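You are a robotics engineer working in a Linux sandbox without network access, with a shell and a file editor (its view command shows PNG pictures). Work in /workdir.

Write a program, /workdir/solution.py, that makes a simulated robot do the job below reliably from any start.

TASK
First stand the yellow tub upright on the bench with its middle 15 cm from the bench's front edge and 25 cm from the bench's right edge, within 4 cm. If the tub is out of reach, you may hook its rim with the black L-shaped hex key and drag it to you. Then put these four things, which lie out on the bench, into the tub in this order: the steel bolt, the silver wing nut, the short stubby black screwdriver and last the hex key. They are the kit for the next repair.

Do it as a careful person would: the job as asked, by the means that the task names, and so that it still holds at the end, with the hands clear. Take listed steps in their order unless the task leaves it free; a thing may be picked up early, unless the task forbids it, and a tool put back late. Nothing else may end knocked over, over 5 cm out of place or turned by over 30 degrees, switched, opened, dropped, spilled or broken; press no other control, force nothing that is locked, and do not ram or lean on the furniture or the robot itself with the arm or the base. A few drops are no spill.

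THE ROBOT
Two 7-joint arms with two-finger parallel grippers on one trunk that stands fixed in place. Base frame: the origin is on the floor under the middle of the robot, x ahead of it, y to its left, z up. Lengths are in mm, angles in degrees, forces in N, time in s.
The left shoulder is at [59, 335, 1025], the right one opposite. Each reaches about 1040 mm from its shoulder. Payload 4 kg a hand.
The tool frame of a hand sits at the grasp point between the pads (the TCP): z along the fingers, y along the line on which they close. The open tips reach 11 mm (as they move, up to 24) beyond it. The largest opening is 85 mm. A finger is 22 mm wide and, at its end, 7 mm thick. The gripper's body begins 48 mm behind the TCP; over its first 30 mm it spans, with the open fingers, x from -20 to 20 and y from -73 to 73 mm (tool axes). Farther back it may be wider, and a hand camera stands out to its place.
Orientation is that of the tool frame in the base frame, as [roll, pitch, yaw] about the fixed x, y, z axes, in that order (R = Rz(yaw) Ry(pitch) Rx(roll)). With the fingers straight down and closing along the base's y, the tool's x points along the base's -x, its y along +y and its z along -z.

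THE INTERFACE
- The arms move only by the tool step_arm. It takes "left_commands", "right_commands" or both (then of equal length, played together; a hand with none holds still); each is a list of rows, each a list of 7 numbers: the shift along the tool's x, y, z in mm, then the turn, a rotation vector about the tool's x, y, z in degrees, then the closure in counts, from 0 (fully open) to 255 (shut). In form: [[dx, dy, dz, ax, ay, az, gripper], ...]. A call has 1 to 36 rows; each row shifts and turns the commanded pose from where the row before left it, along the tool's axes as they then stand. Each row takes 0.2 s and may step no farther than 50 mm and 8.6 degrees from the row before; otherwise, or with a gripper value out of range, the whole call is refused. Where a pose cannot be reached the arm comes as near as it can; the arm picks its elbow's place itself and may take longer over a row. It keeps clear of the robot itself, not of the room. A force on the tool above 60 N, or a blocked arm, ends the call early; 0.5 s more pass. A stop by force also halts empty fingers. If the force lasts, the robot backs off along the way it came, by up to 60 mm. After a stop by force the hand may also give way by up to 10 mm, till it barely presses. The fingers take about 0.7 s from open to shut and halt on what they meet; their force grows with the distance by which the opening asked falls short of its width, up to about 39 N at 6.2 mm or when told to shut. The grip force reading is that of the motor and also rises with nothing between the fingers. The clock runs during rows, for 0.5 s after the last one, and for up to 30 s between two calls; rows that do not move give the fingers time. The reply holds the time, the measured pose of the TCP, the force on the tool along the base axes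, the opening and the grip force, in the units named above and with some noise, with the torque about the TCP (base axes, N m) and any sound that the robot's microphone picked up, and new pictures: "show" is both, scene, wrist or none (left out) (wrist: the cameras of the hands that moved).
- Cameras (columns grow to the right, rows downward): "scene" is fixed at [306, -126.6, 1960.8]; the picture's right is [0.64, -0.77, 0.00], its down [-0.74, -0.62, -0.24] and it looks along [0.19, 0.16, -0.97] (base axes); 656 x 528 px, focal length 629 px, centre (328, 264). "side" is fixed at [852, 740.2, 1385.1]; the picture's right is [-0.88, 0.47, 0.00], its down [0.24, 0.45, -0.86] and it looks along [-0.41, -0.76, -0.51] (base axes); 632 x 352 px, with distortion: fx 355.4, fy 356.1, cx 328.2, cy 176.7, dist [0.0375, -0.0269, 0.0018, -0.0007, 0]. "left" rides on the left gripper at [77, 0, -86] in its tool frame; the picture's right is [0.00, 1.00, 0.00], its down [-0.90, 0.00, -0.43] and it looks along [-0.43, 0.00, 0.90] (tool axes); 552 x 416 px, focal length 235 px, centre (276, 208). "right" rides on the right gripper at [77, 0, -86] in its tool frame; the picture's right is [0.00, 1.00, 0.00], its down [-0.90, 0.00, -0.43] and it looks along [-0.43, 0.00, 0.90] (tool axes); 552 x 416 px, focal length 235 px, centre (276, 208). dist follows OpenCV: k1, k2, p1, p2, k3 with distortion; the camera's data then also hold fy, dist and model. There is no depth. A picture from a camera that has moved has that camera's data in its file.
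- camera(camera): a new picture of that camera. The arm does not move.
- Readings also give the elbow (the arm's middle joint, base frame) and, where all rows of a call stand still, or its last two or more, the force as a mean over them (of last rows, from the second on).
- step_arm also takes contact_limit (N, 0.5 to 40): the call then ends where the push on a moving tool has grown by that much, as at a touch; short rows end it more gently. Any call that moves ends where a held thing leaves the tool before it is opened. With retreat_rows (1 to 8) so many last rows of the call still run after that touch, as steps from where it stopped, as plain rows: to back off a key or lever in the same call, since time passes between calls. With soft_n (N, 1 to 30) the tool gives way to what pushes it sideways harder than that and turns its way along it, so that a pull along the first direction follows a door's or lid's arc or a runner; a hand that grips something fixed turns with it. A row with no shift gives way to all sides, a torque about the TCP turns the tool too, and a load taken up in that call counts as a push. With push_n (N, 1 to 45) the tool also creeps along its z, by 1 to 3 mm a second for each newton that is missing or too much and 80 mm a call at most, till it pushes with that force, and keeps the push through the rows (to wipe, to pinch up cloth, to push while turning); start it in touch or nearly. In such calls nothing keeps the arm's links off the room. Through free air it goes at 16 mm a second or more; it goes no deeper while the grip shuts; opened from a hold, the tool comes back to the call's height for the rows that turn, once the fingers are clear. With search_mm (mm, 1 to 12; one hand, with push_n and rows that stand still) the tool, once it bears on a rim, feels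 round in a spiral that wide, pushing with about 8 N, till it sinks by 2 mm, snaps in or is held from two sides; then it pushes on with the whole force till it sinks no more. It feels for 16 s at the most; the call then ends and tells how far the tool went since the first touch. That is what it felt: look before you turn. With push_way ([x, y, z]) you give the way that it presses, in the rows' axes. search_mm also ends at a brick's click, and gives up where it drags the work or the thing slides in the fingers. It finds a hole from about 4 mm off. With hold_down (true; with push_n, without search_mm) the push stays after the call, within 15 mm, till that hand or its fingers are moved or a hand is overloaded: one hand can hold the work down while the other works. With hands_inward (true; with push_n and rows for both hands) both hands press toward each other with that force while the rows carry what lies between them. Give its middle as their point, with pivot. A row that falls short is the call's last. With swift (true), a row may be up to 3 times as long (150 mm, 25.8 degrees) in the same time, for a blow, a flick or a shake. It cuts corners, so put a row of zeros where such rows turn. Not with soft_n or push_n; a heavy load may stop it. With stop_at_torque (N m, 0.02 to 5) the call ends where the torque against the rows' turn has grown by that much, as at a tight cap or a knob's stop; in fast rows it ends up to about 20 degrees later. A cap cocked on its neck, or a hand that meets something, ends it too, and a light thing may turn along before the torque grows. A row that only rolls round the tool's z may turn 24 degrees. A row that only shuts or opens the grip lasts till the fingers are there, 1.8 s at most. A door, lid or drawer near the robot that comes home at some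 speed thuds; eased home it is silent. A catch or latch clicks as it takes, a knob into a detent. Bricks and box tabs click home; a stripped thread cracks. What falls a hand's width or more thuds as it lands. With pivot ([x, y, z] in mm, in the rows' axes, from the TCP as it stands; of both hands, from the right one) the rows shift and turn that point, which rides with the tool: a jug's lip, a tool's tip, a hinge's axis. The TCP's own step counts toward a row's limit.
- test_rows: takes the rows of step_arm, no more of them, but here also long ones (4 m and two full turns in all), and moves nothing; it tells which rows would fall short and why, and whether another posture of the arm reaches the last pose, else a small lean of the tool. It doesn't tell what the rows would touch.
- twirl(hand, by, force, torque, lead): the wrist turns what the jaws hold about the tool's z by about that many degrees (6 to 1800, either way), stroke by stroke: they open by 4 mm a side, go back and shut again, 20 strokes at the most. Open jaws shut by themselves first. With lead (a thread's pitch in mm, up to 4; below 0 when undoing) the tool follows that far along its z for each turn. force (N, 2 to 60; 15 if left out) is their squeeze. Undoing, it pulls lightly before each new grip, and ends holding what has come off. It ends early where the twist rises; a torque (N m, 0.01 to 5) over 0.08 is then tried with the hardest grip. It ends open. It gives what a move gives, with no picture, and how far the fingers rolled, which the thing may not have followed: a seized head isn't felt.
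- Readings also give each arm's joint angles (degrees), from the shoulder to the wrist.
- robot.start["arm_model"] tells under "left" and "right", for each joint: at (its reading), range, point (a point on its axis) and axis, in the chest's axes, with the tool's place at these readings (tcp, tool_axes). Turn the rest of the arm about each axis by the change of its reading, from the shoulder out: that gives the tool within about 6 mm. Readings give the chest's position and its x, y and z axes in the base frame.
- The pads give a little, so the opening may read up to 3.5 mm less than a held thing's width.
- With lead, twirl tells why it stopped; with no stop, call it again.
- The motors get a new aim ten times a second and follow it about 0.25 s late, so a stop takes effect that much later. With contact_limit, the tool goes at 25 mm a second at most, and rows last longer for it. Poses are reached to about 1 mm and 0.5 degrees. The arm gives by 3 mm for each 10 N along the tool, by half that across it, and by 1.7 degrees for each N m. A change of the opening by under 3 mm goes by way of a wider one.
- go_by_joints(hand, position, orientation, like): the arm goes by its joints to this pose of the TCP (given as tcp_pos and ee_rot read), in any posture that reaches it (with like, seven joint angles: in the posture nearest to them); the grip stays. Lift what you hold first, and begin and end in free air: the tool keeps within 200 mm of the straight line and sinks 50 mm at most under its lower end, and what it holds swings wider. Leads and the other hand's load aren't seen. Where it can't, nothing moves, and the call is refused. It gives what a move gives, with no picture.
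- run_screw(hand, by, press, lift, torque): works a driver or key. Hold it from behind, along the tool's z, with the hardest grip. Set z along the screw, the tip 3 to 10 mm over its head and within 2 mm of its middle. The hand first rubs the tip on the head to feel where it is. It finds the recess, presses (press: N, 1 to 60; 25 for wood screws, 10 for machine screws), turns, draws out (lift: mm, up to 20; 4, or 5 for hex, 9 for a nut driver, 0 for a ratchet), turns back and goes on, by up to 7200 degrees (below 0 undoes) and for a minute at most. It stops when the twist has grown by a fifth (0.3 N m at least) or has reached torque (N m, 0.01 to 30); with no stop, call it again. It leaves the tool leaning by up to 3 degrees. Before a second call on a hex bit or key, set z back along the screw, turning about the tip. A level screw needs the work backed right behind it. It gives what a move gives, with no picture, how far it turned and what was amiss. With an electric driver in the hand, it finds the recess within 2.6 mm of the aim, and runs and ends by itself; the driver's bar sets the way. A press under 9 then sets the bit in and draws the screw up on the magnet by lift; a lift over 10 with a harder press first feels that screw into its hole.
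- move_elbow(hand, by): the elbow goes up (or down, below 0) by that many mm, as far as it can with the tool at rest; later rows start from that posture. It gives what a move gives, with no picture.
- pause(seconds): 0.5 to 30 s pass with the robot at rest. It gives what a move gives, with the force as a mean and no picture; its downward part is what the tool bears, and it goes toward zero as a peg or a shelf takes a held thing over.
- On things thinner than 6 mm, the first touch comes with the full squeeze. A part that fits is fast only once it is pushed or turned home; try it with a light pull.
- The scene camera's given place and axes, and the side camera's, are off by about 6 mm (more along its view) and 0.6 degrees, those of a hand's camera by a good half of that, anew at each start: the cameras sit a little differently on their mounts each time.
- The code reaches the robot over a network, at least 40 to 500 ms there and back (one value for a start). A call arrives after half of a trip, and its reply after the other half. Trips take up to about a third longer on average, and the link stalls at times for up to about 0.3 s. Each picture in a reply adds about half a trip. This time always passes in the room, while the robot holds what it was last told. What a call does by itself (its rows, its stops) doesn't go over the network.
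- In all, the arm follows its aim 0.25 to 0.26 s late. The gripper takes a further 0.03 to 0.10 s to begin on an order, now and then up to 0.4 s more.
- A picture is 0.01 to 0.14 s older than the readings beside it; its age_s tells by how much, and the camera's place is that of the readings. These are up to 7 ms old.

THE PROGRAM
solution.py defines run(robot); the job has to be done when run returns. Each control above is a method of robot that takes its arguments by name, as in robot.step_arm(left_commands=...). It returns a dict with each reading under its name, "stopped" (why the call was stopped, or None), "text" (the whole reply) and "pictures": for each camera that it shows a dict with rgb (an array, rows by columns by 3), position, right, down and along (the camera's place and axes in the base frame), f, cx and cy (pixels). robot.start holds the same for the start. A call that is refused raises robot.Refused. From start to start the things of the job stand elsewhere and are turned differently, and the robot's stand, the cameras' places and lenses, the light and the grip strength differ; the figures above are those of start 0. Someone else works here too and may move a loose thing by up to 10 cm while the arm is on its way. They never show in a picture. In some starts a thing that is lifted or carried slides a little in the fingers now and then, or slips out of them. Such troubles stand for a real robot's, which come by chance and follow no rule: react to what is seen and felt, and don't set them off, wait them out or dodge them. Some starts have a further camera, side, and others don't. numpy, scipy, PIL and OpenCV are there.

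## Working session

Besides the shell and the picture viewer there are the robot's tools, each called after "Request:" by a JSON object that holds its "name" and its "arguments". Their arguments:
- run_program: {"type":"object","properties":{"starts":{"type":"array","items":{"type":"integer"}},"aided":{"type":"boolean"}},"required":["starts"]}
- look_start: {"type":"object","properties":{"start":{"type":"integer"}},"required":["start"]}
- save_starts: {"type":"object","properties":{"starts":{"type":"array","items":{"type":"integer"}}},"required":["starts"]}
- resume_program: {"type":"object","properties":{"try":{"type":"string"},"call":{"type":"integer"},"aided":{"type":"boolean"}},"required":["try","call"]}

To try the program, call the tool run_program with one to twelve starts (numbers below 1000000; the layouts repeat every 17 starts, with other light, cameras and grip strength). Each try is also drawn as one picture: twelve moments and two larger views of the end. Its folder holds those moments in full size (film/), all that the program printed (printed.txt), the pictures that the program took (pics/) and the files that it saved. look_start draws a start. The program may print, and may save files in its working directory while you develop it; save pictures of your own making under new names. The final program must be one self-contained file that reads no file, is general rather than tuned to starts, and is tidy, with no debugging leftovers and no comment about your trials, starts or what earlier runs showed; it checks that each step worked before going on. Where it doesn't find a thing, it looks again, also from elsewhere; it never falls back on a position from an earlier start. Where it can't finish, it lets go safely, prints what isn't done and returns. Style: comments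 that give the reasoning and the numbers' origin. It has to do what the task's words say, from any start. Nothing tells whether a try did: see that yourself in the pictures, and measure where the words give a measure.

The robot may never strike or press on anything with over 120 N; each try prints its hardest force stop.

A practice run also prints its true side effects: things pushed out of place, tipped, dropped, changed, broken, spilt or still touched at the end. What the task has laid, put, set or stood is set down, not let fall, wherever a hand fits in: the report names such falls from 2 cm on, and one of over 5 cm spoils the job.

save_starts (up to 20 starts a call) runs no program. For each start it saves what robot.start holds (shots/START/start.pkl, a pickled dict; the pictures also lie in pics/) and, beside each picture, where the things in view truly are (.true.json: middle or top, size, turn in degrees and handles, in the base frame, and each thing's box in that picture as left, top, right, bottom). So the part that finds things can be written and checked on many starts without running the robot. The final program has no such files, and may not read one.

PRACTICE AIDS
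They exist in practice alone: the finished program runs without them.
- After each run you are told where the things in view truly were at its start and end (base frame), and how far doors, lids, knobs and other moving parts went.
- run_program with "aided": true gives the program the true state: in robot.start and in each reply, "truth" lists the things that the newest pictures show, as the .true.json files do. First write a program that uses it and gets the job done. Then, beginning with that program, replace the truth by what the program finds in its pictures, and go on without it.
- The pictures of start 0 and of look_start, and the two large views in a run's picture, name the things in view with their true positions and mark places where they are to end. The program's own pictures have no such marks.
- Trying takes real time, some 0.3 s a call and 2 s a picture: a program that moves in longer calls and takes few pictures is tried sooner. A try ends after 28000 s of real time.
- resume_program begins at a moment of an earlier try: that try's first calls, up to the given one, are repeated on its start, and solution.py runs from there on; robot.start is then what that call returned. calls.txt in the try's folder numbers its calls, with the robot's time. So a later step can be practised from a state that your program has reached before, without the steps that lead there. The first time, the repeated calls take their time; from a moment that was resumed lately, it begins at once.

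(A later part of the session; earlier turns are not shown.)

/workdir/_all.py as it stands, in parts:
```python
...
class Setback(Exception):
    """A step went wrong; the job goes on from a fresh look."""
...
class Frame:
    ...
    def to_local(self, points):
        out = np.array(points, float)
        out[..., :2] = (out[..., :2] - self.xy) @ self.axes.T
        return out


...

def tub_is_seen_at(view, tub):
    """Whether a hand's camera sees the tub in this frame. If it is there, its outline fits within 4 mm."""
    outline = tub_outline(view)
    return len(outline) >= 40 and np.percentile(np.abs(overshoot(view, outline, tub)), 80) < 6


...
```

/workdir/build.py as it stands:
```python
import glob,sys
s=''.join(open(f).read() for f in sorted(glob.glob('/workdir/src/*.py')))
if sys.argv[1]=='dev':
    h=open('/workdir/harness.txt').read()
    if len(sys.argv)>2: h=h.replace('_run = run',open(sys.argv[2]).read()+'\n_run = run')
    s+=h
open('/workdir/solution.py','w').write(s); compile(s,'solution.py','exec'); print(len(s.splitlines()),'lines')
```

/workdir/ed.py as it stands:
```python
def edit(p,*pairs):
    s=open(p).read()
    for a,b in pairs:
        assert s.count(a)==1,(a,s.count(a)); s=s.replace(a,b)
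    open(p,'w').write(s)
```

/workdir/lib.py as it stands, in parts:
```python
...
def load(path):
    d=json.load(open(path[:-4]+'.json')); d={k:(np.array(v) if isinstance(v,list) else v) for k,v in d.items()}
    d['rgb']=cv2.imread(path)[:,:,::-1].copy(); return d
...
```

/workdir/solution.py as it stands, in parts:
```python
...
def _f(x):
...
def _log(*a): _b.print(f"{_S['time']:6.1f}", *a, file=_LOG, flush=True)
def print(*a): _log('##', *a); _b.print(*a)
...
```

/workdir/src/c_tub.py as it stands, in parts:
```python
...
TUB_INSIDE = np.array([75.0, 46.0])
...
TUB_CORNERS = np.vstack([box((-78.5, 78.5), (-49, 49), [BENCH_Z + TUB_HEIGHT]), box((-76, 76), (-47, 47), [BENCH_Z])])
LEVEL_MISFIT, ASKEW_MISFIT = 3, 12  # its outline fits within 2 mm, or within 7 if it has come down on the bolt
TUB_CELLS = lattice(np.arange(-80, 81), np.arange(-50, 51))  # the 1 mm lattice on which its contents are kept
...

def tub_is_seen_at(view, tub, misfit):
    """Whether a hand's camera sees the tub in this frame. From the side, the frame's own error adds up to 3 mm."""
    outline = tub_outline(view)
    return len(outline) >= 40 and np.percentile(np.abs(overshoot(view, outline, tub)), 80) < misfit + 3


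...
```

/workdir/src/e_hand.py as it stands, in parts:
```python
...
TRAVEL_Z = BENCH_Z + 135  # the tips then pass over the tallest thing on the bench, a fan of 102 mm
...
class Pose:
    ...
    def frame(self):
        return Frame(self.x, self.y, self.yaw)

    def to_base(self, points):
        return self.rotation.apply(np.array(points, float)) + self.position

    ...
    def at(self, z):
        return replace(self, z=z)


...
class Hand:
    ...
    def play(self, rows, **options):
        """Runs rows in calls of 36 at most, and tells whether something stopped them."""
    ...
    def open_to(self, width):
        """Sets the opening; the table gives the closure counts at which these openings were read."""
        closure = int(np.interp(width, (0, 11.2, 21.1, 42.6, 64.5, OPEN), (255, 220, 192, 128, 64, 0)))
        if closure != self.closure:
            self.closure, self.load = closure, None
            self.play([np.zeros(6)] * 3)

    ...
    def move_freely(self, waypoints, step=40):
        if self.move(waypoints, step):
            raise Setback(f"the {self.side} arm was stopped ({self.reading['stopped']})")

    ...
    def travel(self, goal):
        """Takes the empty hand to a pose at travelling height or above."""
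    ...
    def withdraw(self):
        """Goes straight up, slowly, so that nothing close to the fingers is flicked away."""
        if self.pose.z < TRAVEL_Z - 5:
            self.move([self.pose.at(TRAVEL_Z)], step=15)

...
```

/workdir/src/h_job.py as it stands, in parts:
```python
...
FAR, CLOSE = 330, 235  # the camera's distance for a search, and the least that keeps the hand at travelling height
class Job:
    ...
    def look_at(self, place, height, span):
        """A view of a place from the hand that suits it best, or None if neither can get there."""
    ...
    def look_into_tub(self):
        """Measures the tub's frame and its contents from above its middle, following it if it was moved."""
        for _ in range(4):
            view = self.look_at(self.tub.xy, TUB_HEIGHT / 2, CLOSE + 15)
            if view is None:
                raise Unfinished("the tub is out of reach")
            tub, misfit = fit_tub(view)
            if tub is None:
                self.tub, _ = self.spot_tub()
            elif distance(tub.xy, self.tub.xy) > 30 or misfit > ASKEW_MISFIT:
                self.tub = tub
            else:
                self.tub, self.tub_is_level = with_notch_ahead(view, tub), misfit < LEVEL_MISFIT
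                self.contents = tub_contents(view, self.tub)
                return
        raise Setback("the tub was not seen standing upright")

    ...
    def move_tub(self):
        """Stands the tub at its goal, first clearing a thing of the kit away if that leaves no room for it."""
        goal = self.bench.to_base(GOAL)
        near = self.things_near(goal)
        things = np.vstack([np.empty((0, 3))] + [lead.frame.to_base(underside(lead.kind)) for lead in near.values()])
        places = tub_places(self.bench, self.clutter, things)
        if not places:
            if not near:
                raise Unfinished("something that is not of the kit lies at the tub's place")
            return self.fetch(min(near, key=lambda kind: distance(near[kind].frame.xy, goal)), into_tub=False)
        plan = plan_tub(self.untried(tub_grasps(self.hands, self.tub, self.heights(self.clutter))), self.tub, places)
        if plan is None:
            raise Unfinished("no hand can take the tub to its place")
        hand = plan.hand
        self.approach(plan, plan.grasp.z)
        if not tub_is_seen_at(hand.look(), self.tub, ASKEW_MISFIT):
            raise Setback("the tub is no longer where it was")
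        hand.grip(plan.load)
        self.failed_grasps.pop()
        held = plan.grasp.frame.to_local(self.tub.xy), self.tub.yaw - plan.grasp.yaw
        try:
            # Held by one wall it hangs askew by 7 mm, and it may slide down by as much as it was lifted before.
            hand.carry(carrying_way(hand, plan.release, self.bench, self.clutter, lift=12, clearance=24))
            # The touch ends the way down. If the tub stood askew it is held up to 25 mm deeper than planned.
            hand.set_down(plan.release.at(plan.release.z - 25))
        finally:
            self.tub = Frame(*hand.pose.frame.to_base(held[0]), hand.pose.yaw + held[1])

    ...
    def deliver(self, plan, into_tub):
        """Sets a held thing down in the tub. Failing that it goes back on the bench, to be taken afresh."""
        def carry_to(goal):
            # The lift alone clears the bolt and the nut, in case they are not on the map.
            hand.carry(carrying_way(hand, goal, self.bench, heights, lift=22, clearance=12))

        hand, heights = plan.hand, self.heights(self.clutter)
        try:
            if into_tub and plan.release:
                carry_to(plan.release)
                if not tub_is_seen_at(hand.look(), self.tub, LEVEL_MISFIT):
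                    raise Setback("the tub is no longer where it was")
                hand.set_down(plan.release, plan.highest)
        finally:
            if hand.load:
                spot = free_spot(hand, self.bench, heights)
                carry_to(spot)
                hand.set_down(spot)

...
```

```bash
cd /workdir; python3 - <<'E'
import re
for s in (57,59,65,52):
    L=open(f'/workdir/runs/020_start{s}/log.txt').read()
    for part in L.split('## HOOK on')[1:]:
        print(s,part.split('\n')[0],'| mis',re.findall(r'look_into_tub  => (\S+)',part)[:3],'|',re.findall(r'tub_is_seen_at.*=> (\w+).*(\[.*\])',part)[:1],'grip',re.findall(r' grip .* w (\S+)',part)[:1],re.findall(r'WAY (.*)',part)[:1],re.findall(r'lower .*=> (\S+) .* F \[.*, (\S+)\]',part)[:3])
    print('   pencil',re.findall(r'(\S+) +TRUTH pencil (.*?) tilt',L)[:6], re.findall(r'(\S+) ## HOOK',L))
E
```

```text
57  bolt tilt 12 [799.0, 901.0] | mis ['6.3', '1.06', '1.07'] | [('True', '[0.94 3.0 8.3]')] grip ['3.2'] ['bend 0 lifts 58x9'] [('0.70', '0.2'), ('32', '-0.2'), ('32', '-1.0')]
57  bolt tilt 9 [799.0, 891.0] | mis ['3.2', '1.07', '1.09'] | [('True', '[1.23 3.8 6.5]')] grip ['4.9'] ['bend 0 lifts 58x12'] [('-1.90', '-0.7'), ('30.0', '-1.0'), ('30', '0.1')]
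57  stubby screwdriver tilt 22 [799.0, 902.0] | mis ['5.3', '1.08', '1.09'] | [('True', '[-5.6 3.2 12.7]')] grip ['2.9'] ['bend 0 lifts 58x9'] [('0.40', '0.5'), ('6.2', '0.7'), ('0.70', '-0.9')]
57  bolt tilt 13 [799.0, 889.0] | mis ['2.3', '0.92'] | [('True', '[1.81 3.0 4.6]')] grip ['6.6'] ['bend 0 lifts 58x9'] [('-0.50', '0.7'), ('33', '-2.0'), ('32', '-0.1')]
   pencil [('23.8', '[823, -12, 804] -4.0')] ['117.4', '184.8', '252.8', '325.4']
59  bolt tilt 14 [799.0, 892.0] | mis ['3.0', '1.18', '1.23'] | [('True', '[-7.5 -6.2 4.1]')] grip ['7.1'] ['bend 0 lifts 58x12'] [('-1.40', '0.1'), ('33', '-0.5'), ('32', '1.2')]
59  bolt tilt 10 [799.0, 895.0] | mis ['5.8', '1.23', '1.24'] | [('True', '[-1.17 0.23 2.7]')] grip ['2.7'] ['bend 0 lifts 58x8'] [('2.0', '-0.4'), ('32', '-1.7'), ('31', '-0.3')]
59  bolt tilt 9 [799.0, 895.0] | mis ['5.1', '1.23'] | [('True', '[-4.5 2.5 8.7]')] grip ['2.7'] ['bend 0 lifts 58x8'] [('0.80', '-0.7'), ('31', '-0.4'), ('29.7', '-0.2')]
   pencil [('24.9', '[698, -112, 804] -4.0')] ['136.6', '234.6', '330.1']
65  bolt tilt 8 [805.0, 896.0] | mis ['7.0', '7.2', '1.37'] | [('False', '[2.7 5.3 22.6]')] grip ['2.9'] ['bend 0 lifts 58x10'] [('0.60', '0.4'), ('-0.60', '0.6'), ('14.2', '-0.1')]
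65  bolt tilt 9 [799.0, 898.0] | mis ['5.0', '1.30', '1.27'] | [('True', '[2.3 5.4 7.8]')] grip ['4.0'] ['bend 0 lifts 58x8'] [('-1.20', '0.0'), ('32', '-1.0'), ('31', '-0.3')]
65  bolt tilt 12 [799.0, 889.0] | mis ['2.2', '1.36'] | [('True', '[-1.43 6.1 8.2]')] grip ['2.6'] ['bend 0 lifts 58x8'] [('-0.70', '0.1'), ('12.0', '0.5')]
   pencil [('23.1', '[792, -12, 804] -4.0')] ['141.0', '254.7', '329.0']
52  bolt tilt 6 [799.0, 887.0] | mis ['3.7', '1.20', '1.15'] | [('True', '[-1.05 1.46 10.2]')] grip ['2.9'] ['bend 0 lifts 58x7'] [('-0.30', '-0.5'), ('24.2', '-0.6'), ('23.2', '-0.8')]
52  bolt tilt 11 [799.0, 899.0] | mis ['5.6', '1.17', '1.16'] | [('True', '[0.13 0.47 10.9]')] grip ['2.7'] ['bend 0 lifts 58x10'] [('-3.5', '-0.7'), ('27.2', '-1.1'), ('27.6', '0.2')]
52  stubby screwdriver tilt 22 [799.0, 901.0] | mis ['6.4', '1.16', '1.15'] | [('True', '[-5.8 4.5 9.7]')] grip ['3.1'] ['bend 0 lifts 58x7'] [('-0.80', '-0.3'), ('5.1', '-0.3'), ('-0.60', '0.1')]
52  bolt tilt 18 [799.0, 897.0] | mis ['4.4', '1.16'] | [('True', '[1.27 1.75 2.0]')] grip ['9.3'] ['bend 0 lifts 58x12'] [('-1.00', '0.3'), ('41', '-1.0'), ('40', '-0.6')]
   pencil [('23.0', '[706, -62, 804] -4.0')] ['123.1', '211.2', '296.8', '393.9']
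```

```bash
cd /workdir && python3 - <<'E'
from ed import edit
edit('src/c_tub.py',
('''def tub_is_seen_at(view, tub, misfit):
    """Whether a hand's camera sees the tub in this frame. From the side, the frame's own error adds up to 3 mm."""''',
'''def tub_is_seen_at(view, tub):
    """Whether a hand's camera sees the tub in this frame. A shift too small to show here is left to the touch."""'''),
('80) < misfit + 3\n','80) < ASKEW_MISFIT\n'),
('= 3, 12  # its outline fits within 2 mm, or within 7 if it has come down on the bolt','= 3, 14  # its outline fits within 2 mm, or within 12 if it has come down on something'))
edit('src/h_job.py',("self.tub, ASKEW_MISFIT)","self.tub)"),("self.tub, LEVEL_MISFIT)","self.tub)"))
open('hook_e.py','w').write('''
_orig_e = run; _carry = Hand.carry; _J = []; _N = {}
_init = Job.__init__
def _i(s, r): _init(s, r); _J.append(s); _J.append(np.random.default_rng(int(r.start['left_tcp_pos'][0] * 10)))
Job.__init__ = _i
def _c(h, way):
    J, rng = _J; kind = J.to_pack[0] if J.to_pack else None
    if h.load.width == 3 or _N.get(kind, 0) >= 3: return _carry(h, way)
    com = [(np.abs(J.tub.to_local(p.frame.to_base(h.load.points[:, :2].mean(0)))) - TUB_INSIDE - 1.5).max() for p in way]
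    zone = [i for i, g in enumerate(com) if -22 < g < 18 and i > 0]
    if not zone: return _carry(h, way)
    _N[kind] = _N.get(kind, 0) + 1; i = int(rng.choice(zone))
    h.move_freely(way[:1], step=12); h.move_freely(way[1:i + 1] or way[:1], step=25)
    w = h.width; h.load = None; h.open_to(w + 7); h.play([np.zeros(6)] * 4); h.withdraw(); J.look_at(J.tub.xy, 35, FAR)
    t = _S['now'][{'screwdriver': 'stubby screwdriver', 'hex key': 'large hex key'}.get(kind.name, kind.name)]
    _log('## DROP', kind.name, f'gap {com[i]:.0f}', '->', _f(J.tub.to_local(t['centre'][:2])), t['centre'][2], 'tilt', t['tilt'], t['foot_top_z'], 'pic', len(_DATA) - 1)
    h.travel(way[i].at(TRAVEL_Z)) if h.parked is False else None
    h.reading = dict(h.reading); h.reading[h.side + '_tcp_pos'] = list(way[i].at(TRAVEL_Z).position) if h.parked else h.reading[h.side + '_tcp_pos']
    raise Setback('forced slip')
def _c2(h, way):
    J = _J[0]; keep = J.hands; 
    try:
        J.hands = [h]; return _c(h, way)
    finally: J.hands = keep
Hand.carry = _c2
''')
E
python3 build.py dev hook_e.py
```

```text
1561 lines
```

Request:
{"name": "run_program", "arguments": {"starts": [61,62,66,68,69,70], "aided": true}}

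```text
start 61: the program ran to its end; ended at 740 s after 321 calls; force stops 0; side effects: bolt was dropped, not set down; stray wing nut was dropped, not set down; stubby was dropped, not set down; bolt was let fall 8 cm into its place; wing nut was let fall 7 cm into its place; stubby screwdriver was let fall 8 cm into its place; picture: runs/021_start61/film.png
truly, at the start (base frame, mm): parts tub middle [784.0, -215.0, 835.0], turned 176.0 degrees; work bench top [800.0, 550.0, 800.0], turned -90.0 degrees; bolt middle [776.0, 287.0, 809.0], turned -173.0 degrees; wing nut middle [521.0, 271.0, 810.0], turned 137.0 degrees; stubby screwdriver middle [454.0, -240.0, 816.0], turned -103.0 degrees; large hex key middle [640.0, 135.0, 804.0], turned -138.0 degrees; fan plug middle [716.0, 264.0, 807.0], turned 11.0 degrees; fan lock ring middle [715.0, 275.0, 808.0], turned to 360.0 degrees (shut 0.0, open 360.0)
truly, at the end (base frame, mm): parts tub middle [566.0, -40.0, 835.0], turned 106.0 degrees; work bench top [800.0, 550.0, 800.0], turned -90.0 degrees; bolt middle [604.0, -10.0, 810.0], turned -18.0 degrees; wing nut middle [603.0, 4.0, 814.0], turned 169.0 degrees; stubby screwdriver middle [548.0, -71.0, 813.0], turned -1.0 degrees; large hex key middle [572.0, -20.0, 809.0], turned 169.0 degrees
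truly, parts that move: fan lock ring turns from 0 (shut) to 360 (open) degrees: 360 at the start, 360 to 360 on the way, 360 at the end; fan rotor turns from 0 (shut) to 360 (open) degrees: -0 at the start, -0 to -0 on the way, -0 at the end; sensor housing slides from 0 (shut) to 0 (open) mm: 0 at the start, 0 to 0 on the way, 0 at the end; heater lock ring turns from 0 (shut) to 360 (open) degrees: 0 at the start, 0 to 0 on the way, 0 at the end; power button slides from 0 (shut) to 1 (open) mm: -0 at the start, -0 to -0 on the way, -0 at the end; settings button slides from 0 (shut) to 1 (open) mm: -0 at the start, -0 to -0 on the way, -0 at the end; down arrow button slides from 0 (shut) to 1 (open) mm: -0 at the start, -0 to -0 on the way, -0 at the end; output socket slides from 0 (shut) to 0 (open) mm: 0 at the start, 0 to 0 on the way, 0 at the end
Looking again, because forced slip.
The bolt is in the tub.
Looking again, because the wing nut is no longer where it was.
Looking again, because forced slip.
Looking again, because forced slip.
The wing nut is in the tub.
Looking again, because forced slip.
Looking again, because forced slip.
The screwdriver is in the tub.
Looking again, because forced slip.
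The hex key is in the tub.
The tub stands at its place with the kit in it.

start 62: the program ran to its end; ended at 870 s after 333 calls; force stops 0; side effects: bolt was dropped, not set down; stray wing nut was dropped, not set down; stubby was dropped, not set down; bolt was let fall 7 cm into its place; wing nut was let fall 7 cm into its place; stubby screwdriver was let fall 6 cm into its place; picture: runs/021_start62/film.png
truly, at the start (base frame, mm): parts tub middle [710.0, -194.0, 835.0], turned -16.0 degrees; bolt middle [461.0, 193.0, 809.0], turned 166.0 degrees; wing nut middle [437.0, 249.0, 810.0], turned -93.0 degrees; stubby screwdriver middle [550.0, -204.0, 816.0], turned 25.0 degrees; large hex key middle [374.0, 163.0, 804.0], turned 109.0 degrees
truly, at the end (base frame, mm): parts tub middle [459.0, -47.0, 835.0], turned -21.0 degrees; bolt middle [472.0, -15.0, 813.0], turned -143.0 degrees; wing nut middle [436.0, -27.0, 814.0], turned 112.0 degrees; stubby screwdriver middle [476.0, -69.0, 818.0], turned -99.0 degrees; large hex key middle [441.0, -45.0, 815.0], turned -103.0 degrees; heater lead middle [645.0, 622.0, 805.0]
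truly, parts that move: fan rotor turns from 0 (shut) to 360 (open) degrees: -0 at the start, -0 to -0 on the way, -0 at the end; fan lock ring turns from 0 (shut) to 360 (open) degrees: 360 at the start, 360 to 360 on the way, 360 at the end; unit button slides from 0 (shut) to 2 (open) mm: -0 at the start, -0 to -0 on the way, -0 at the end; bottom left small parts cabinet drawer slides from 0 (shut) to 125 (open) mm: 0 at the start, 0 to 0 on the way, 0 at the end; heater lock ring turns from 0 (shut) to 360 (open) degrees: 0 at the start, 0 to 0 on the way, 0 at the end; power button slides from 0 (shut) to 1 (open) mm: -0 at the start, -0 to -0 on the way, -0 at the end; settings button slides from 0 (shut) to 1 (open) mm: -0 at the start, -0 to -0 on the way, -0 at the end; down arrow button slides from 0 (shut) to 1 (open) mm: -0 at the start, -0 to -0 on the way, -0 at the end
Looking again, because forced slip.
The bolt is in the tub.
Looking again, because forced slip.
Looking again, because the wing nut is no longer where it was.
Looking again, because forced slip.
The wing nut is in the tub.
Looking again, because forced slip.
Looking again, because forced slip.
The screwdriver is in the tub.
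Looking again, because forced slip.
The hex key is in the tub.
The tub stands at its place with the kit in it.

start 66: the program ran to its end; ended at 1180 s after 529 calls; force stops 0; side effects: stray wing nut was dropped, not set down; bolt was dropped, not set down; bolt was let fall 8 cm into its place; wing nut was let fall 76 cm into its place; picture: runs/021_start66/film.png
truly, at the start (base frame, mm): parts tub middle [768.0, -230.0, 835.0], turned -90.0 degrees; work bench top [750.0, 500.0, 800.0], turned -90.0 degrees; bolt middle [408.0, -67.0, 809.0], turned 91.0 degrees; wing nut middle [581.0, 174.0, 810.0], turned -150.0 degrees; stubby screwdriver middle [471.0, -292.0, 816.0], turned -62.0 degrees; large hex key middle [441.0, 203.0, 804.0], turned -140.0 degrees; fan plug middle [666.0, 214.0, 807.0], turned 11.0 degrees; fan lock ring middle [665.0, 225.0, 808.0], turned to 360.0 degrees (shut 0.0, open 360.0); pencil middle [708.0, -112.0, 804.0], turned -4.0 degrees
truly, at the end (base frame, mm): parts tub middle [495.0, -88.0, 835.0], turned -40.0 degrees; work bench top [750.0, 500.0, 800.0], turned -90.0 degrees; bolt middle [503.0, -99.0, 809.0], turned 131.0 degrees; wing nut middle [150.0, -84.0, 51.0], turned 50.0 degrees; stubby screwdriver middle [459.0, -90.0, 821.0], turned -131.0 degrees; large hex key middle [489.0, -61.0, 808.0], turned -131.0 degrees; notebook middle [510.0, 900.0, 806.0], turned 0.0 degrees; down arrow button middle [713.0, 525.0, 855.0], slid to -0.0 (shut 0.0, open 1.0); heater lead middle [695.0, 572.0, 805.0]
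truly, parts that move: fan lock ring turns from 0 (shut) to 360 (open) degrees: 360 at the start, 360 to 360 on the way, 360 at the end; fan rotor turns from 0 (shut) to 360 (open) degrees: -0 at the start, -0 to -0 on the way, -0 at the end; bottom right small parts cabinet drawer slides from 0 (shut) to 125 (open) mm: 0 at the start, 0 to 0 on the way, 0 at the end; bottom third small parts cabinet drawer slides from 0 (shut) to 125 (open) mm: 0 at the start, 0 to 0 on the way, 0 at the end; third right small parts cabinet drawer slides from 0 (shut) to 125 (open) mm: 0 at the start, 0 to 0 on the way, 0 at the end; heater lock ring turns from 0 (shut) to 360 (open) degrees: 0 at the start, 0 to 0 on the way, 0 at the end; unit button slides from 0 (shut) to 2 (open) mm: -0 at the start, -0 to -0 on the way, -0 at the end; sensor housing slides from 0 (shut) to 0 (open) mm: 0 at the start, 0 to 0 on the way, 0 at the end
Looking again, because forced slip.
The bolt is in the tub.
Looking again, because forced slip.
Looking again, because forced slip.
The wing nut is in the tub.
Looking again, because forced slip.
Looking again, because forced slip.
The screwdriver is in the tub.
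Looking again, because forced slip.
The hex key is in the tub.
The tub stands at its place with the kit in it.

start 68: the program ran to its end; ended at 1030 s after 415 calls; force stops 0; side effects: bolt was dropped, not set down; stray wing nut was dropped, not set down; bolt was let fall 5 cm into its place; wing nut was let fall 7 cm into its place; picture: runs/021_start68/film.png
truly, at the start (base frame, mm): parts tub middle [706.0, -206.0, 835.0], turned -101.0 degrees; bolt middle [344.0, 210.0, 809.0], turned -111.0 degrees; wing nut middle [595.0, 372.0, 810.0], turned 156.0 degrees; stubby screwdriver middle [344.0, -206.0, 816.0], turned 133.0 degrees; large hex key middle [479.0, 158.0, 804.0], turned -4.0 degrees; fan plug middle [616.0, 264.0, 807.0], turned 11.0 degrees; fan lock ring middle [615.0, 275.0, 808.0], turned to 360.0 degrees (shut 0.0, open 360.0); pencil middle [649.0, -62.0, 804.0], turned -4.0 degrees
truly, at the end (base frame, mm): parts tub middle [457.0, -49.0, 835.0], turned -90.0 degrees; bolt middle [402.0, -63.0, 811.0], turned -118.0 degrees; wing nut middle [442.0, 24.0, 806.0], turned 33.0 degrees; stubby screwdriver middle [344.0, -206.0, 816.0], turned 133.0 degrees; large hex key middle [479.0, 158.0, 804.0], turned -4.0 degrees; heater lead middle [645.0, 622.0, 805.0]; thermostat middle [670.0, 550.0, 828.0], turned -90.0 degrees; heater plug middle [664.0, 487.0, 832.0], turned 104.0 degrees
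truly, parts that move: fan lock ring turns from 0 (shut) to 360 (open) degrees: 360 at the start, 360 to 360 on the way, 360 at the end; heater lock ring turns from 0 (shut) to 360 (open) degrees: 0 at the start, 0 to 0 on the way, 0 at the end; fan rotor turns from 0 (shut) to 360 (open) degrees: -0 at the start, -0 to -0 on the way, -0 at the end; sensor housing slides from 0 (shut) to 0 (open) mm: 0 at the start, 0 to 0 on the way, 0 at the end; unit button slides from 0 (shut) to 2 (open) mm: -0 at the start, -0 to -0 on the way, -0 at the end; power button slides from 0 (shut) to 1 (open) mm: -0 at the start, -0 to -0 on the way, -0 at the end; settings button slides from 0 (shut) to 1 (open) mm: -0 at the start, -0 to -0 on the way, -0 at the end; down arrow button slides from 0 (shut) to 1 (open) mm: -0 at the start, -0 to -0 on the way, -0 at the end
Looking again, because the fingers met something on the way down.
Looking again, because forced slip.
Looking again, because forced slip.
The bolt is in the tub.
Looking again, because the load slipped out of the fingers.
Looking again, because forced slip.
Not done, because the wing nut is nowhere to be seen: packing the wing nut, packing the screwdriver, packing the hex key.

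start 69: the program ran to its end; ended at 1260 s after 584 calls; force stops 0; side effects: bolt was dropped, not set down; stray wing nut was dropped, not set down; stubby was dropped, not set down; bolt was let fall 7 cm into its place; wing nut was let fall 8 cm into its place; stubby screwdriver was let fall 6 cm into its place; picture: runs/021_start69/film.png
truly, at the start (base frame, mm): parts tub middle [758.0, -255.0, 835.0], turned 86.0 degrees; bolt middle [483.0, 80.0, 809.0], turned -100.0 degrees; wing nut middle [543.0, 227.0, 810.0], turned -64.0 degrees; stubby screwdriver middle [426.0, -202.0, 816.0], turned 103.0 degrees; large hex key middle [418.0, 348.0, 804.0], turned -60.0 degrees
truly, at the end (base frame, mm): parts tub middle [465.0, -27.0, 835.0], turned 80.0 degrees; bolt middle [481.0, -48.0, 811.0], turned -148.0 degrees; wing nut middle [483.0, 7.0, 814.0], turned -22.0 degrees; stubby screwdriver middle [460.0, -92.0, 846.0], turned 26.0 degrees; large hex key middle [418.0, 348.0, 804.0], turned -60.0 degrees; heater lead middle [645.0, 622.0, 805.0]; power button middle [663.0, 523.0, 855.0], slid to -0.0 (shut 0.0, open 1.0); thermostat middle [670.0, 550.0, 828.0], turned -90.0 degrees; heater lock ring middle [664.0, 498.0, 832.0], turned to 0.0 degrees (shut 0.0, open 360.0); heater plug middle [664.0, 487.0, 832.0], turned 104.0 degrees
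truly, parts that move: power button slides from 0 (shut) to 1 (open) mm: -0 at the start, -0 to -0 on the way, -0 at the end; heater lock ring turns from 0 (shut) to 360 (open) degrees: 0 at the start, 0 to 0 on the way, 0 at the end; fan rotor turns from 0 (shut) to 360 (open) degrees: -0 at the start, -0 to -0 on the way, -0 at the end; fan lock ring turns from 0 (shut) to 360 (open) degrees: 360 at the start, 360 to 360 on the way, 360 at the end; sensor housing slides from 0 (shut) to 0 (open) mm: 0 at the start, 0 to 0 on the way, 0 at the end; unit button slides from 0 (shut) to 2 (open) mm: -0 at the start, -0 to -0 on the way, -0 at the end; settings button slides from 0 (shut) to 1 (open) mm: -0 at the start, -0 to -0 on the way, -0 at the end; down arrow button slides from 0 (shut) to 1 (open) mm: -0 at the start, -0 to -0 on the way, -0 at the end
Looking again, because forced slip.
Looking again, because forced slip.
The bolt is in the tub.
Looking again, because forced slip.
The wing nut is in the tub.
Looking again, because forced slip.
Looking again, because forced slip.
Looking again, because forced slip.
Not done, because there is no room for the fingers at the screwdriver: packing the screwdriver, packing the hex key.

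start 70: the program ran to its end; ended at 856 s after 358 calls; force stops 0; side effects: stray wing nut was dropped, not set down; wing nut was let fall 7 cm into its place; picture: runs/021_start70/film.png
truly, at the start (base frame, mm): parts tub middle [746.0, -235.0, 835.0], turned -91.0 degrees; bolt middle [574.0, 198.0, 809.0], turned -86.0 degrees; wing nut middle [386.0, 238.0, 810.0], turned 133.0 degrees; stubby screwdriver middle [458.0, -216.0, 816.0], turned -34.0 degrees; large hex key middle [454.0, 154.0, 804.0], turned 28.0 degrees
truly, at the end (base frame, mm): parts tub middle [456.0, -52.0, 835.0], turned -89.0 degrees; bolt middle [403.0, -48.0, 810.0], turned -101.0 degrees; wing nut middle [408.0, -83.0, 810.0], turned -175.0 degrees; stubby screwdriver middle [483.0, -49.0, 821.0], turned -135.0 degrees; large hex key middle [438.0, -12.0, 826.0], turned 3.0 degrees; heater lead middle [645.0, 622.0, 805.0]; thermostat middle [670.0, 550.0, 828.0], turned -90.0 degrees; heater lock ring middle [664.0, 498.0, 832.0], turned to 0.0 degrees (shut 0.0, open 360.0); heater plug middle [664.0, 487.0, 832.0], turned 104.0 degrees
truly, parts that move: heater lock ring turns from 0 (shut) to 360 (open) degrees: 0 at the start, 0 to 0 on the way, 0 at the end; fan rotor turns from 0 (shut) to 360 (open) degrees: -0 at the start, -0 to -0 on the way, -0 at the end; fan lock ring turns from 0 (shut) to 360 (open) degrees: 360 at the start, 360 to 360 on the way, 360 at the end; bottom right small parts cabinet drawer slides from 0 (shut) to 125 (open) mm: 0 at the start, 0 to 0 on the way, 0 at the end; third right small parts cabinet drawer slides from 0 (shut) to 125 (open) mm: 0 at the start, 0 to 0 on the way, 0 at the end; sensor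 housing slides from 0 (shut) to 0 (open) mm: 0 at the start, 0 to 0 on the way, 0 at the end; unit button slides from 0 (shut) to 2 (open) mm: -0 at the start, -0 to -0 on the way, -0 at the end; power button slides from 0 (shut) to 1 (open) mm: -0 at the start, -0 to -0 on the way, -0 at the end
Looking again, because forced slip.
Looking again, because forced slip.
Looking again, because forced slip.
Looking again, because the bolt is no longer where it was.
The bolt is in the tub.
Looking again, because forced slip.
Looking again, because forced slip.
The wing nut is in the tub.
Looking again, because forced slip.
Looking again, because forced slip.
Looking again, because forced slip.
The screwdriver is in the tub.
Looking again, because forced slip.
The hex key is in the tub.
The tub stands at its place with the kit in it.
```

```bash
cd /workdir; ls; wc -l src/*; ls runs | tail -20
```

```text
_all.py
a.txt
build.py
c0.pkl
c1.pkl
cand0.pkl
cand0s.pkl
candn.pkl
crop.py
crops.py
dev.py
ed.py
harness.txt
hook_b.py
hook_c.py
hook_d.py
hook_drop.py
hook_e.py
hook_j.py
lib.py
m2.py
mk3.py
mkc.py
mkn.py
mkset.py
mont.py
off.pkl
pics
pk.py
proto.py
r0.pkl
r1.pkl
runs
set.pkl
set2.pkl
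set3.pkl
shots
show.py
solution.py
src
src_v1
start0
sum2.py
summ.py
t1.py
t10.py
t11.py
t12.py
t13.py
t14.py
t15.py
t16.py
t17.py
t18.py
t19.py
t2.py
t20.py
t21.py
t22.py
t23.py
t24.py
t25.py
t26.py
t27.py
t28.py
t29.py
t3.py
t30.py
t31.py
t32.py
t4.py
t5.py
t6.py
t6r.py
t7.py
t8.py
t9.py
v
  157 src/a_base.py
   62 src/b_bench.py
   80 src/c_tub.py
  211 src/d_things.py
  332 src/e_hand.py
   64 src/f_relief.py
  187 src/g_plans.py
  341 src/h_job.py
 1434 total
018_start53
018_start55
018_start56
018_start58
018_start60
018_start64
019_start54
019_start57
019_start59
019_start65
020_start52
020_start57
020_start59
020_start65
021_start61
021_start62
021_start66
021_start68
021_start69
021_start70
```

```bash
cd /workdir; cat src/a_base.py src/b_bench.py src/c_tub.py
```

```text
"""Stand the yellow tub at its place on the bench and pack the repair kit into it.

Lengths are in mm, angles in degrees, forces in N. Every place comes from the pictures of the run itself; the
constants are the sizes of the robot, the bench and the things, and the limits given with the robot's interface.

The job is a loop: look at the tub, do the first step that is still open, look again. A thing that was moved or
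that slipped from the fingers thus only costs another turn of the loop.
"""
import functools
import itertools
from dataclasses import dataclass, replace

import cv2
import numpy as np
from scipy import ndimage, optimize
from scipy.spatial.transform import Rotation

BENCH_Z = 800.0  # the bench top above the floor; "height" below means above the bench top
GOAL = (150, 250)  # the tub's middle from the front edge and from the right edge, as the task gives it
GOAL_SLACK = 30  # the task allows 40; the rest covers errors in finding the edges and the tub


class Unfinished(Exception):
    """The job cannot be carried further."""


class Setback(Exception):
    """A step went wrong; the job goes on from a fresh look."""


# ---------------------------------------------------------------------------------------------- geometry

def unit(angle):
    return np.array([np.cos(np.radians(angle)), np.sin(np.radians(angle))])


def heading(vector):
    return float(np.degrees(np.arctan2(vector[1], vector[0])))


def wrap(angle):
    return (angle + 180) % 360 - 180


def distance(a, b):
    return float(np.hypot(a[0] - b[0], a[1] - b[1]))


def lattice(xs, ys):
    """All pairs (x, y), as an array with a row for each y and a column for each x."""
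    return np.stack(np.meshgrid(xs, ys), -1).astype(float)


def box(xs, ys, zs):
    """All triples (x, y, z) as a list: the corners of a box if two values are given for each."""
    return np.array(list(itertools.product(xs, ys, zs)), float)


def at_z(points, z):
    points = np.asarray(points, float)
    return np.concatenate([points, np.broadcast_to(z, points.shape[:-1])[..., None]], -1)


@dataclass(frozen=True)
class Frame:
    """A place and a turn on the bench. With flip -1 its y is mirrored, for a thing on its other side."""
    x: float
    y: float
    yaw: float = 0.0
    flip: int = 1

    @property
    def xy(self):
        return np.array([self.x, self.y], float)

    @property
    def axes(self):
        return np.array([unit(self.yaw), self.flip * unit(self.yaw + 90)])

    def to_base(self, points):
        """Points of this frame in the base frame; a third coordinate is passed on."""
        out = np.array(points, float)
        out[..., :2] = out[..., :2] @ self.axes + self.xy
        return out

    def to_local(self, points):
        out = np.array(points, float)
        out[..., :2] = (out[..., :2] - self.xy) @ self.axes.T
        return out


def stroke_gap(stroke, points):
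    """The distance of points from a round-ended stroke (x0, y0, x1, y1, width, ...), below 0 inside it."""
    start, end = np.array(stroke[:2], float), np.array(stroke[2:4], float)
    share = np.clip((points - start) @ (end - start) / max(np.sum((end - start) ** 2), 1e-9), 0, 1)
    return np.linalg.norm(points - start - share[..., None] * (end - start), axis=-1) - stroke[4] / 2


def hull_gap(corners, points):
    """How far points lie outside the convex outline of some corners, below 0 inside it."""
    start = corners[cv2.convexHull(corners.astype(np.float32), returnPoints=False).ravel()]
    edge = np.roll(start, -1, 0) - start
    outward = edge[:, ::-1] * (1, -1) / np.linalg.norm(edge, axis=1, keepdims=True)
    return (points @ outward.T - (start * outward).sum(1)).max(-1)


# ---------------------------------------------------------------------------------------------- pictures

def disc(radius):
    size = 2 * int(round(radius)) + 1
    return cv2.getStructuringElement(cv2.MORPH_ELLIPSE, (size, size))


def grow(mask, radius):
    return cv2.dilate(mask.astype(np.uint8), disc(radius)) > 0


def shrink(mask, radius):
    return cv2.erode(mask.astype(np.uint8), disc(radius)) > 0


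def blur(image, sigma):
    return cv2.GaussianBlur(image.astype(np.float32), (0, 0), sigma)


class View:
    """A picture with its camera. `covers` are boxes round those parts of the robot that are in the picture."""

    def __init__(self, picture, covers=(), offset=(0, 0, 0)):
        self.rgb = np.asarray(picture["rgb"], np.float32)
        self.axes = np.array([picture["right"], picture["down"], picture["along"]], float)
        self.eye = np.array(picture["position"], float) + np.asarray(offset) @ self.axes
        self.focal = picture["f"]
        self.centre = np.array([picture["cx"], picture["cy"]]) - 0.5  # OpenCV counts from a pixel's middle
        self.clear = np.ones(self.rgb.shape[:2], np.uint8)
        for corners in covers:
            cv2.fillConvexPoly(self.clear, cv2.convexHull(self.pixels(corners).round().astype(np.int32)), 0)
        # Differences of the logarithm do not depend on the light's strength; the 8 tames the grain in black.
        self.log_grey = np.log(self.rgb.mean(2) + 8)
        # The tub has far less blue than green, under any colour cast, and its green is about 0.8 of its red.
        red, green, blue = np.moveaxis(blur(self.rgb, 0.7), 2, 0)
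        self.yellow = (blue < 0.7 * green - 6) & (green > 0.62 * red) & (green < 1.05 * red) & (self.clear > 0)

    def pixels(self, points):
        seen = (np.asarray(points, float) - self.eye) @ self.axes.T
        return self.focal * seen[..., :2] / np.maximum(seen[..., 2:], 1.0) + self.centre

    def on_plane(self, pixels, z):
        rays = at_z((np.asarray(pixels, float) - self.centre) / self.focal, 1.0) @ self.axes
        return self.eye + rays * (z - self.eye[2]) / np.minimum(rays[..., 2:], -0.05)

    def sample(self, image, points):
        """What an image of this view's size shows at a 2-D array of points in the base frame."""
        return cv2.remap(image.astype(np.float32), self.pixels(points).astype(np.float32), None, cv2.INTER_LINEAR)

    def shows(self, points):
        return self.sample(self.clear, points) > 0.99


# ---------------------------------------------------------------------------------------------- the bench
# The bench's frame has its origin at the front right corner, x into the bench and y along the front edge.

TRUNK_PLATE = box((-130, 180), (-485, 485), (660, 780))  # the plate under the arms has edges like a bench's


def edge_marks(view, frame, xs, ys):
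    """How clearly (0 to 1) an edge runs along a frame's y, and along its x, at each point of a lattice."""
    points = at_z(frame.to_base(lattice(xs, ys)), BENCH_Z)
    seen = shrink(view.shows(points), 3)
    slope_y, slope_x = np.abs(np.gradient(blur(view.sample(view.log_grey, points), 0.8)))
    marks = []
    for across, along, window in ((slope_x, slope_y, (1, 5)), (slope_y, slope_x, (5, 1))):
        # Only the crest of a slope counts, so soft shadows leave no mark. Bench and floor are so alike that
        # a crest of 1.5 % must count in full.
        crest = (across - ndimage.minimum_filter(across, window)) * (across >= ndimage.maximum_filter(across, window))
        marks.append(np.clip((crest - 2 * along) / 0.015, 0, 1) * seen)
    return ndimage.maximum_filter1d(marks[0], 3, 1), ndimage.maximum_filter1d(marks[1], 3, 0)


def guess_corners(view, tub):
    """Up to four likely bench frames, the best first: two long edges at right angles with the tub inside."""
    def mean_ahead(marks, length, axis):
        return ndimage.uniform_filter1d(marks, length // step, axis, mode="constant", origin=-(length // step // 2))

    step = 5
    xs, ys = np.arange(-760, 400, step), np.arange(-600, 900, step)
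    guesses = []
    for yaw in np.arange(-60, 60.1, 1.0):
        frame = Frame(*tub, yaw)
        front, right = edge_marks(view, frame, xs, ys)
        between_robot_and_tub = (xs > frame.to_local([0, 0])[0] + 100) & (xs < -50)
        score = mean_ahead(front, 800, 0) * mean_ahead(right, 450, 1) * between_robot_and_tub * (ys < 0)[:, None]
        peaks = np.argwhere((score == ndimage.maximum_filter(score, 9)) & (score > 0.4 * score.max()))
        guesses += [(score[i, j], Frame(*frame.to_base([xs[j], ys[i]]), yaw)) for i, j in peaks]
    kept = []
    for _, frame in sorted(guesses, key=lambda guess: -guess[0]):
        if len(kept) < 4 and all(distance(frame.xy, other.xy) > 35 for other in kept):
            kept.append(frame)
    return kept


def refine_corner(views, guess):
    """The bench frame that hand views show near a guess, and the length seen of its less clear edge.

    The scene camera's error puts a guess up to 30 mm and 1.5 degrees off. An edge that is not at the bench's
    height lies elsewhere in each view, and so finds no support here.
    """
    step = 2
    xs, ys = np.arange(-40, 480, step), np.arange(-40, 750, step)
    near = slice(0, 80 // step)
    fits = []
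    for turn in np.arange(-2.5, 2.6, 0.25):
        frame = replace(guess, yaw=guess.yaw + turn)
        marks = [edge_marks(view, frame, xs, ys) for view in views]
        front = ndimage.gaussian_filter1d(np.mean([m[0][:, near].sum(0) for m in marks], 0), 0.7) * step
        right = ndimage.gaussian_filter1d(np.mean([m[1][near].sum(1) for m in marks], 0), 0.7) * step
        corner = Frame(*frame.to_base([xs[front.argmax()], ys[right.argmax()]]), frame.yaw)
        fits.append((front.max() + right.max(), corner, min(front.max(), right.max())))
    return max(fits, key=lambda fit: fit[0])[1:]


# ---------------------------------------------------------------------------------------------- the tub
# The tub's frame has its origin at the middle and x toward the end with the notch and the label.

TUB_OUTSIDE = np.array([78.5, 49.0])  # half sizes at the rim
TUB_INSIDE = np.array([75.0, 46.0])
TUB_HEIGHT, TUB_FLOOR = 70.0, 3.5
NOTCH_HALF_WIDTH, NOTCH_HEIGHT = 37.0, 40.0
LEDGE = 7.0  # it stands out from the inside of the wall opposite the notch
TUB_CORNERS = np.vstack([box((-78.5, 78.5), (-49, 49), [BENCH_Z + TUB_HEIGHT]), box((-76, 76), (-47, 47), [BENCH_Z])])
LEVEL_MISFIT, ASKEW_MISFIT = 3, 14  # its outline fits within 2 mm, or within 12 if it has come down on something
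TUB_CELLS = lattice(np.arange(-80, 81), np.arange(-50, 51))  # the 1 mm lattice on which its contents are kept


def tub_blob(view):
    """The largest yellow area, with the pieces that things in front of it cut off; None if there is none."""
    count, labels, stats, _ = cv2.connectedComponentsWithStats(grow(view.yellow, 2).astype(np.uint8))
    areas = stats[1:, cv2.CC_STAT_AREA]
    if count < 2 or areas.max() < 300:  # the whole tub covers 1000 px or more even for the scene camera
        return None
    return view.yellow & np.isin(labels, 1 + np.flatnonzero(areas > 0.2 * areas.max()))


def tub_outline(view):
    """The pixels on the tub's outline, without its dents (notch, contents) and the cuts by fingers or border."""
    blob = tub_blob(view)
    if blob is None:
        return np.empty((0, 2))
    contour = np.vstack(cv2.findContours(blob.astype(np.uint8), cv2.RETR_EXTERNAL, cv2.CHAIN_APPROX_NONE)[0])[:, 0]
    uncut = ndimage.binary_erosion(view.clear, iterations=3)[contour[:, 1], contour[:, 0]]
    contour = contour.astype(float)
    return contour[uncut & (hull_gap(contour, contour) > -2.5)]


def overshoot(view, outline, tub):
    """By how many mm each pixel of an outline lies outside that of an upright tub in this frame."""
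    pixel = ((tub.x, tub.y, BENCH_Z + TUB_HEIGHT) - view.eye) @ view.axes[2] / view.focal
    return (hull_gap(view.pixels(tub.to_base(TUB_CORNERS)), outline) + 0.5) * pixel  # pixel middles lie inside


def fit_tub(view):
    """The frame of an upright tub that best explains the yellow outline, but for half a turn, and the misfit."""
    outline = tub_outline(view)
    if len(outline) < 40:
        return None, np.inf
    middle = view.on_plane((outline.min(0) + outline.max(0)) / 2, BENCH_Z + TUB_HEIGHT / 2)
    fits = [optimize.least_squares(lambda pose: overshoot(view, outline, Frame(*pose)), [*middle[:2], yaw],
                                   loss="soft_l1") for yaw in range(0, 180, 30)]
    best = min(fits, key=lambda fit: fit.cost)
    return Frame(*best.x), np.percentile(np.abs(best.fun), 75)


def tub_is_seen_at(view, tub):
    """Whether a hand's camera sees the tub in this frame. A shift too small to show here is left to the touch."""
    outline = tub_outline(view)
    return len(outline) >= 40 and np.percentile(np.abs(overshoot(view, outline, tub)), 80) < ASKEW_MISFIT


def tub_has_left(scene, tub):
    """Whether the scene camera sees yellow far from where the tub should be. An arm in the way cannot cause that."""
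    outline = tub_outline(scene)
    return len(outline) >= 40 and np.percentile(overshoot(scene, outline, tub), 90) > 25


def with_notch_ahead(view, tub):
    """Of the two end walls in a view from above, the one with less yellow in its upper part has the notch."""
    wall = box([77.5], np.arange(-30, 31, 3), BENCH_Z + np.arange(NOTCH_HEIGHT + 5, TUB_HEIGHT - 2, 2))[None]
    ahead, behind = (view.sample(view.yellow, tub.to_base(wall * (end, 1, 1))).mean() for end in (1, -1))
    return tub if ahead < behind else replace(tub, yaw=wrap(tub.yaw + 180))


def tub_contents(view, tub):
    """The cells of the tub's floor that are covered, from a view straight down into it."""
    red, _, blue = np.moveaxis(blur(view.sample(view.rgb, at_z(tub.to_base(TUB_CELLS), BENCH_Z + 12)), 0.7), 2, 0)
    floor = (np.abs(TUB_CELLS) < TUB_INSIDE - 1).all(-1)
    # A shadow keeps the yellow's share of blue, while steel and black plastic have far more of it.
    blueness = (blue + 1) / (red + 1)
    foreign = (blueness > np.percentile(blueness[floor], 35) + 0.2) | (red < 0.17 * np.percentile(red[floor], 65))
    return grow(shrink(foreign & floor, 1), 1)
```

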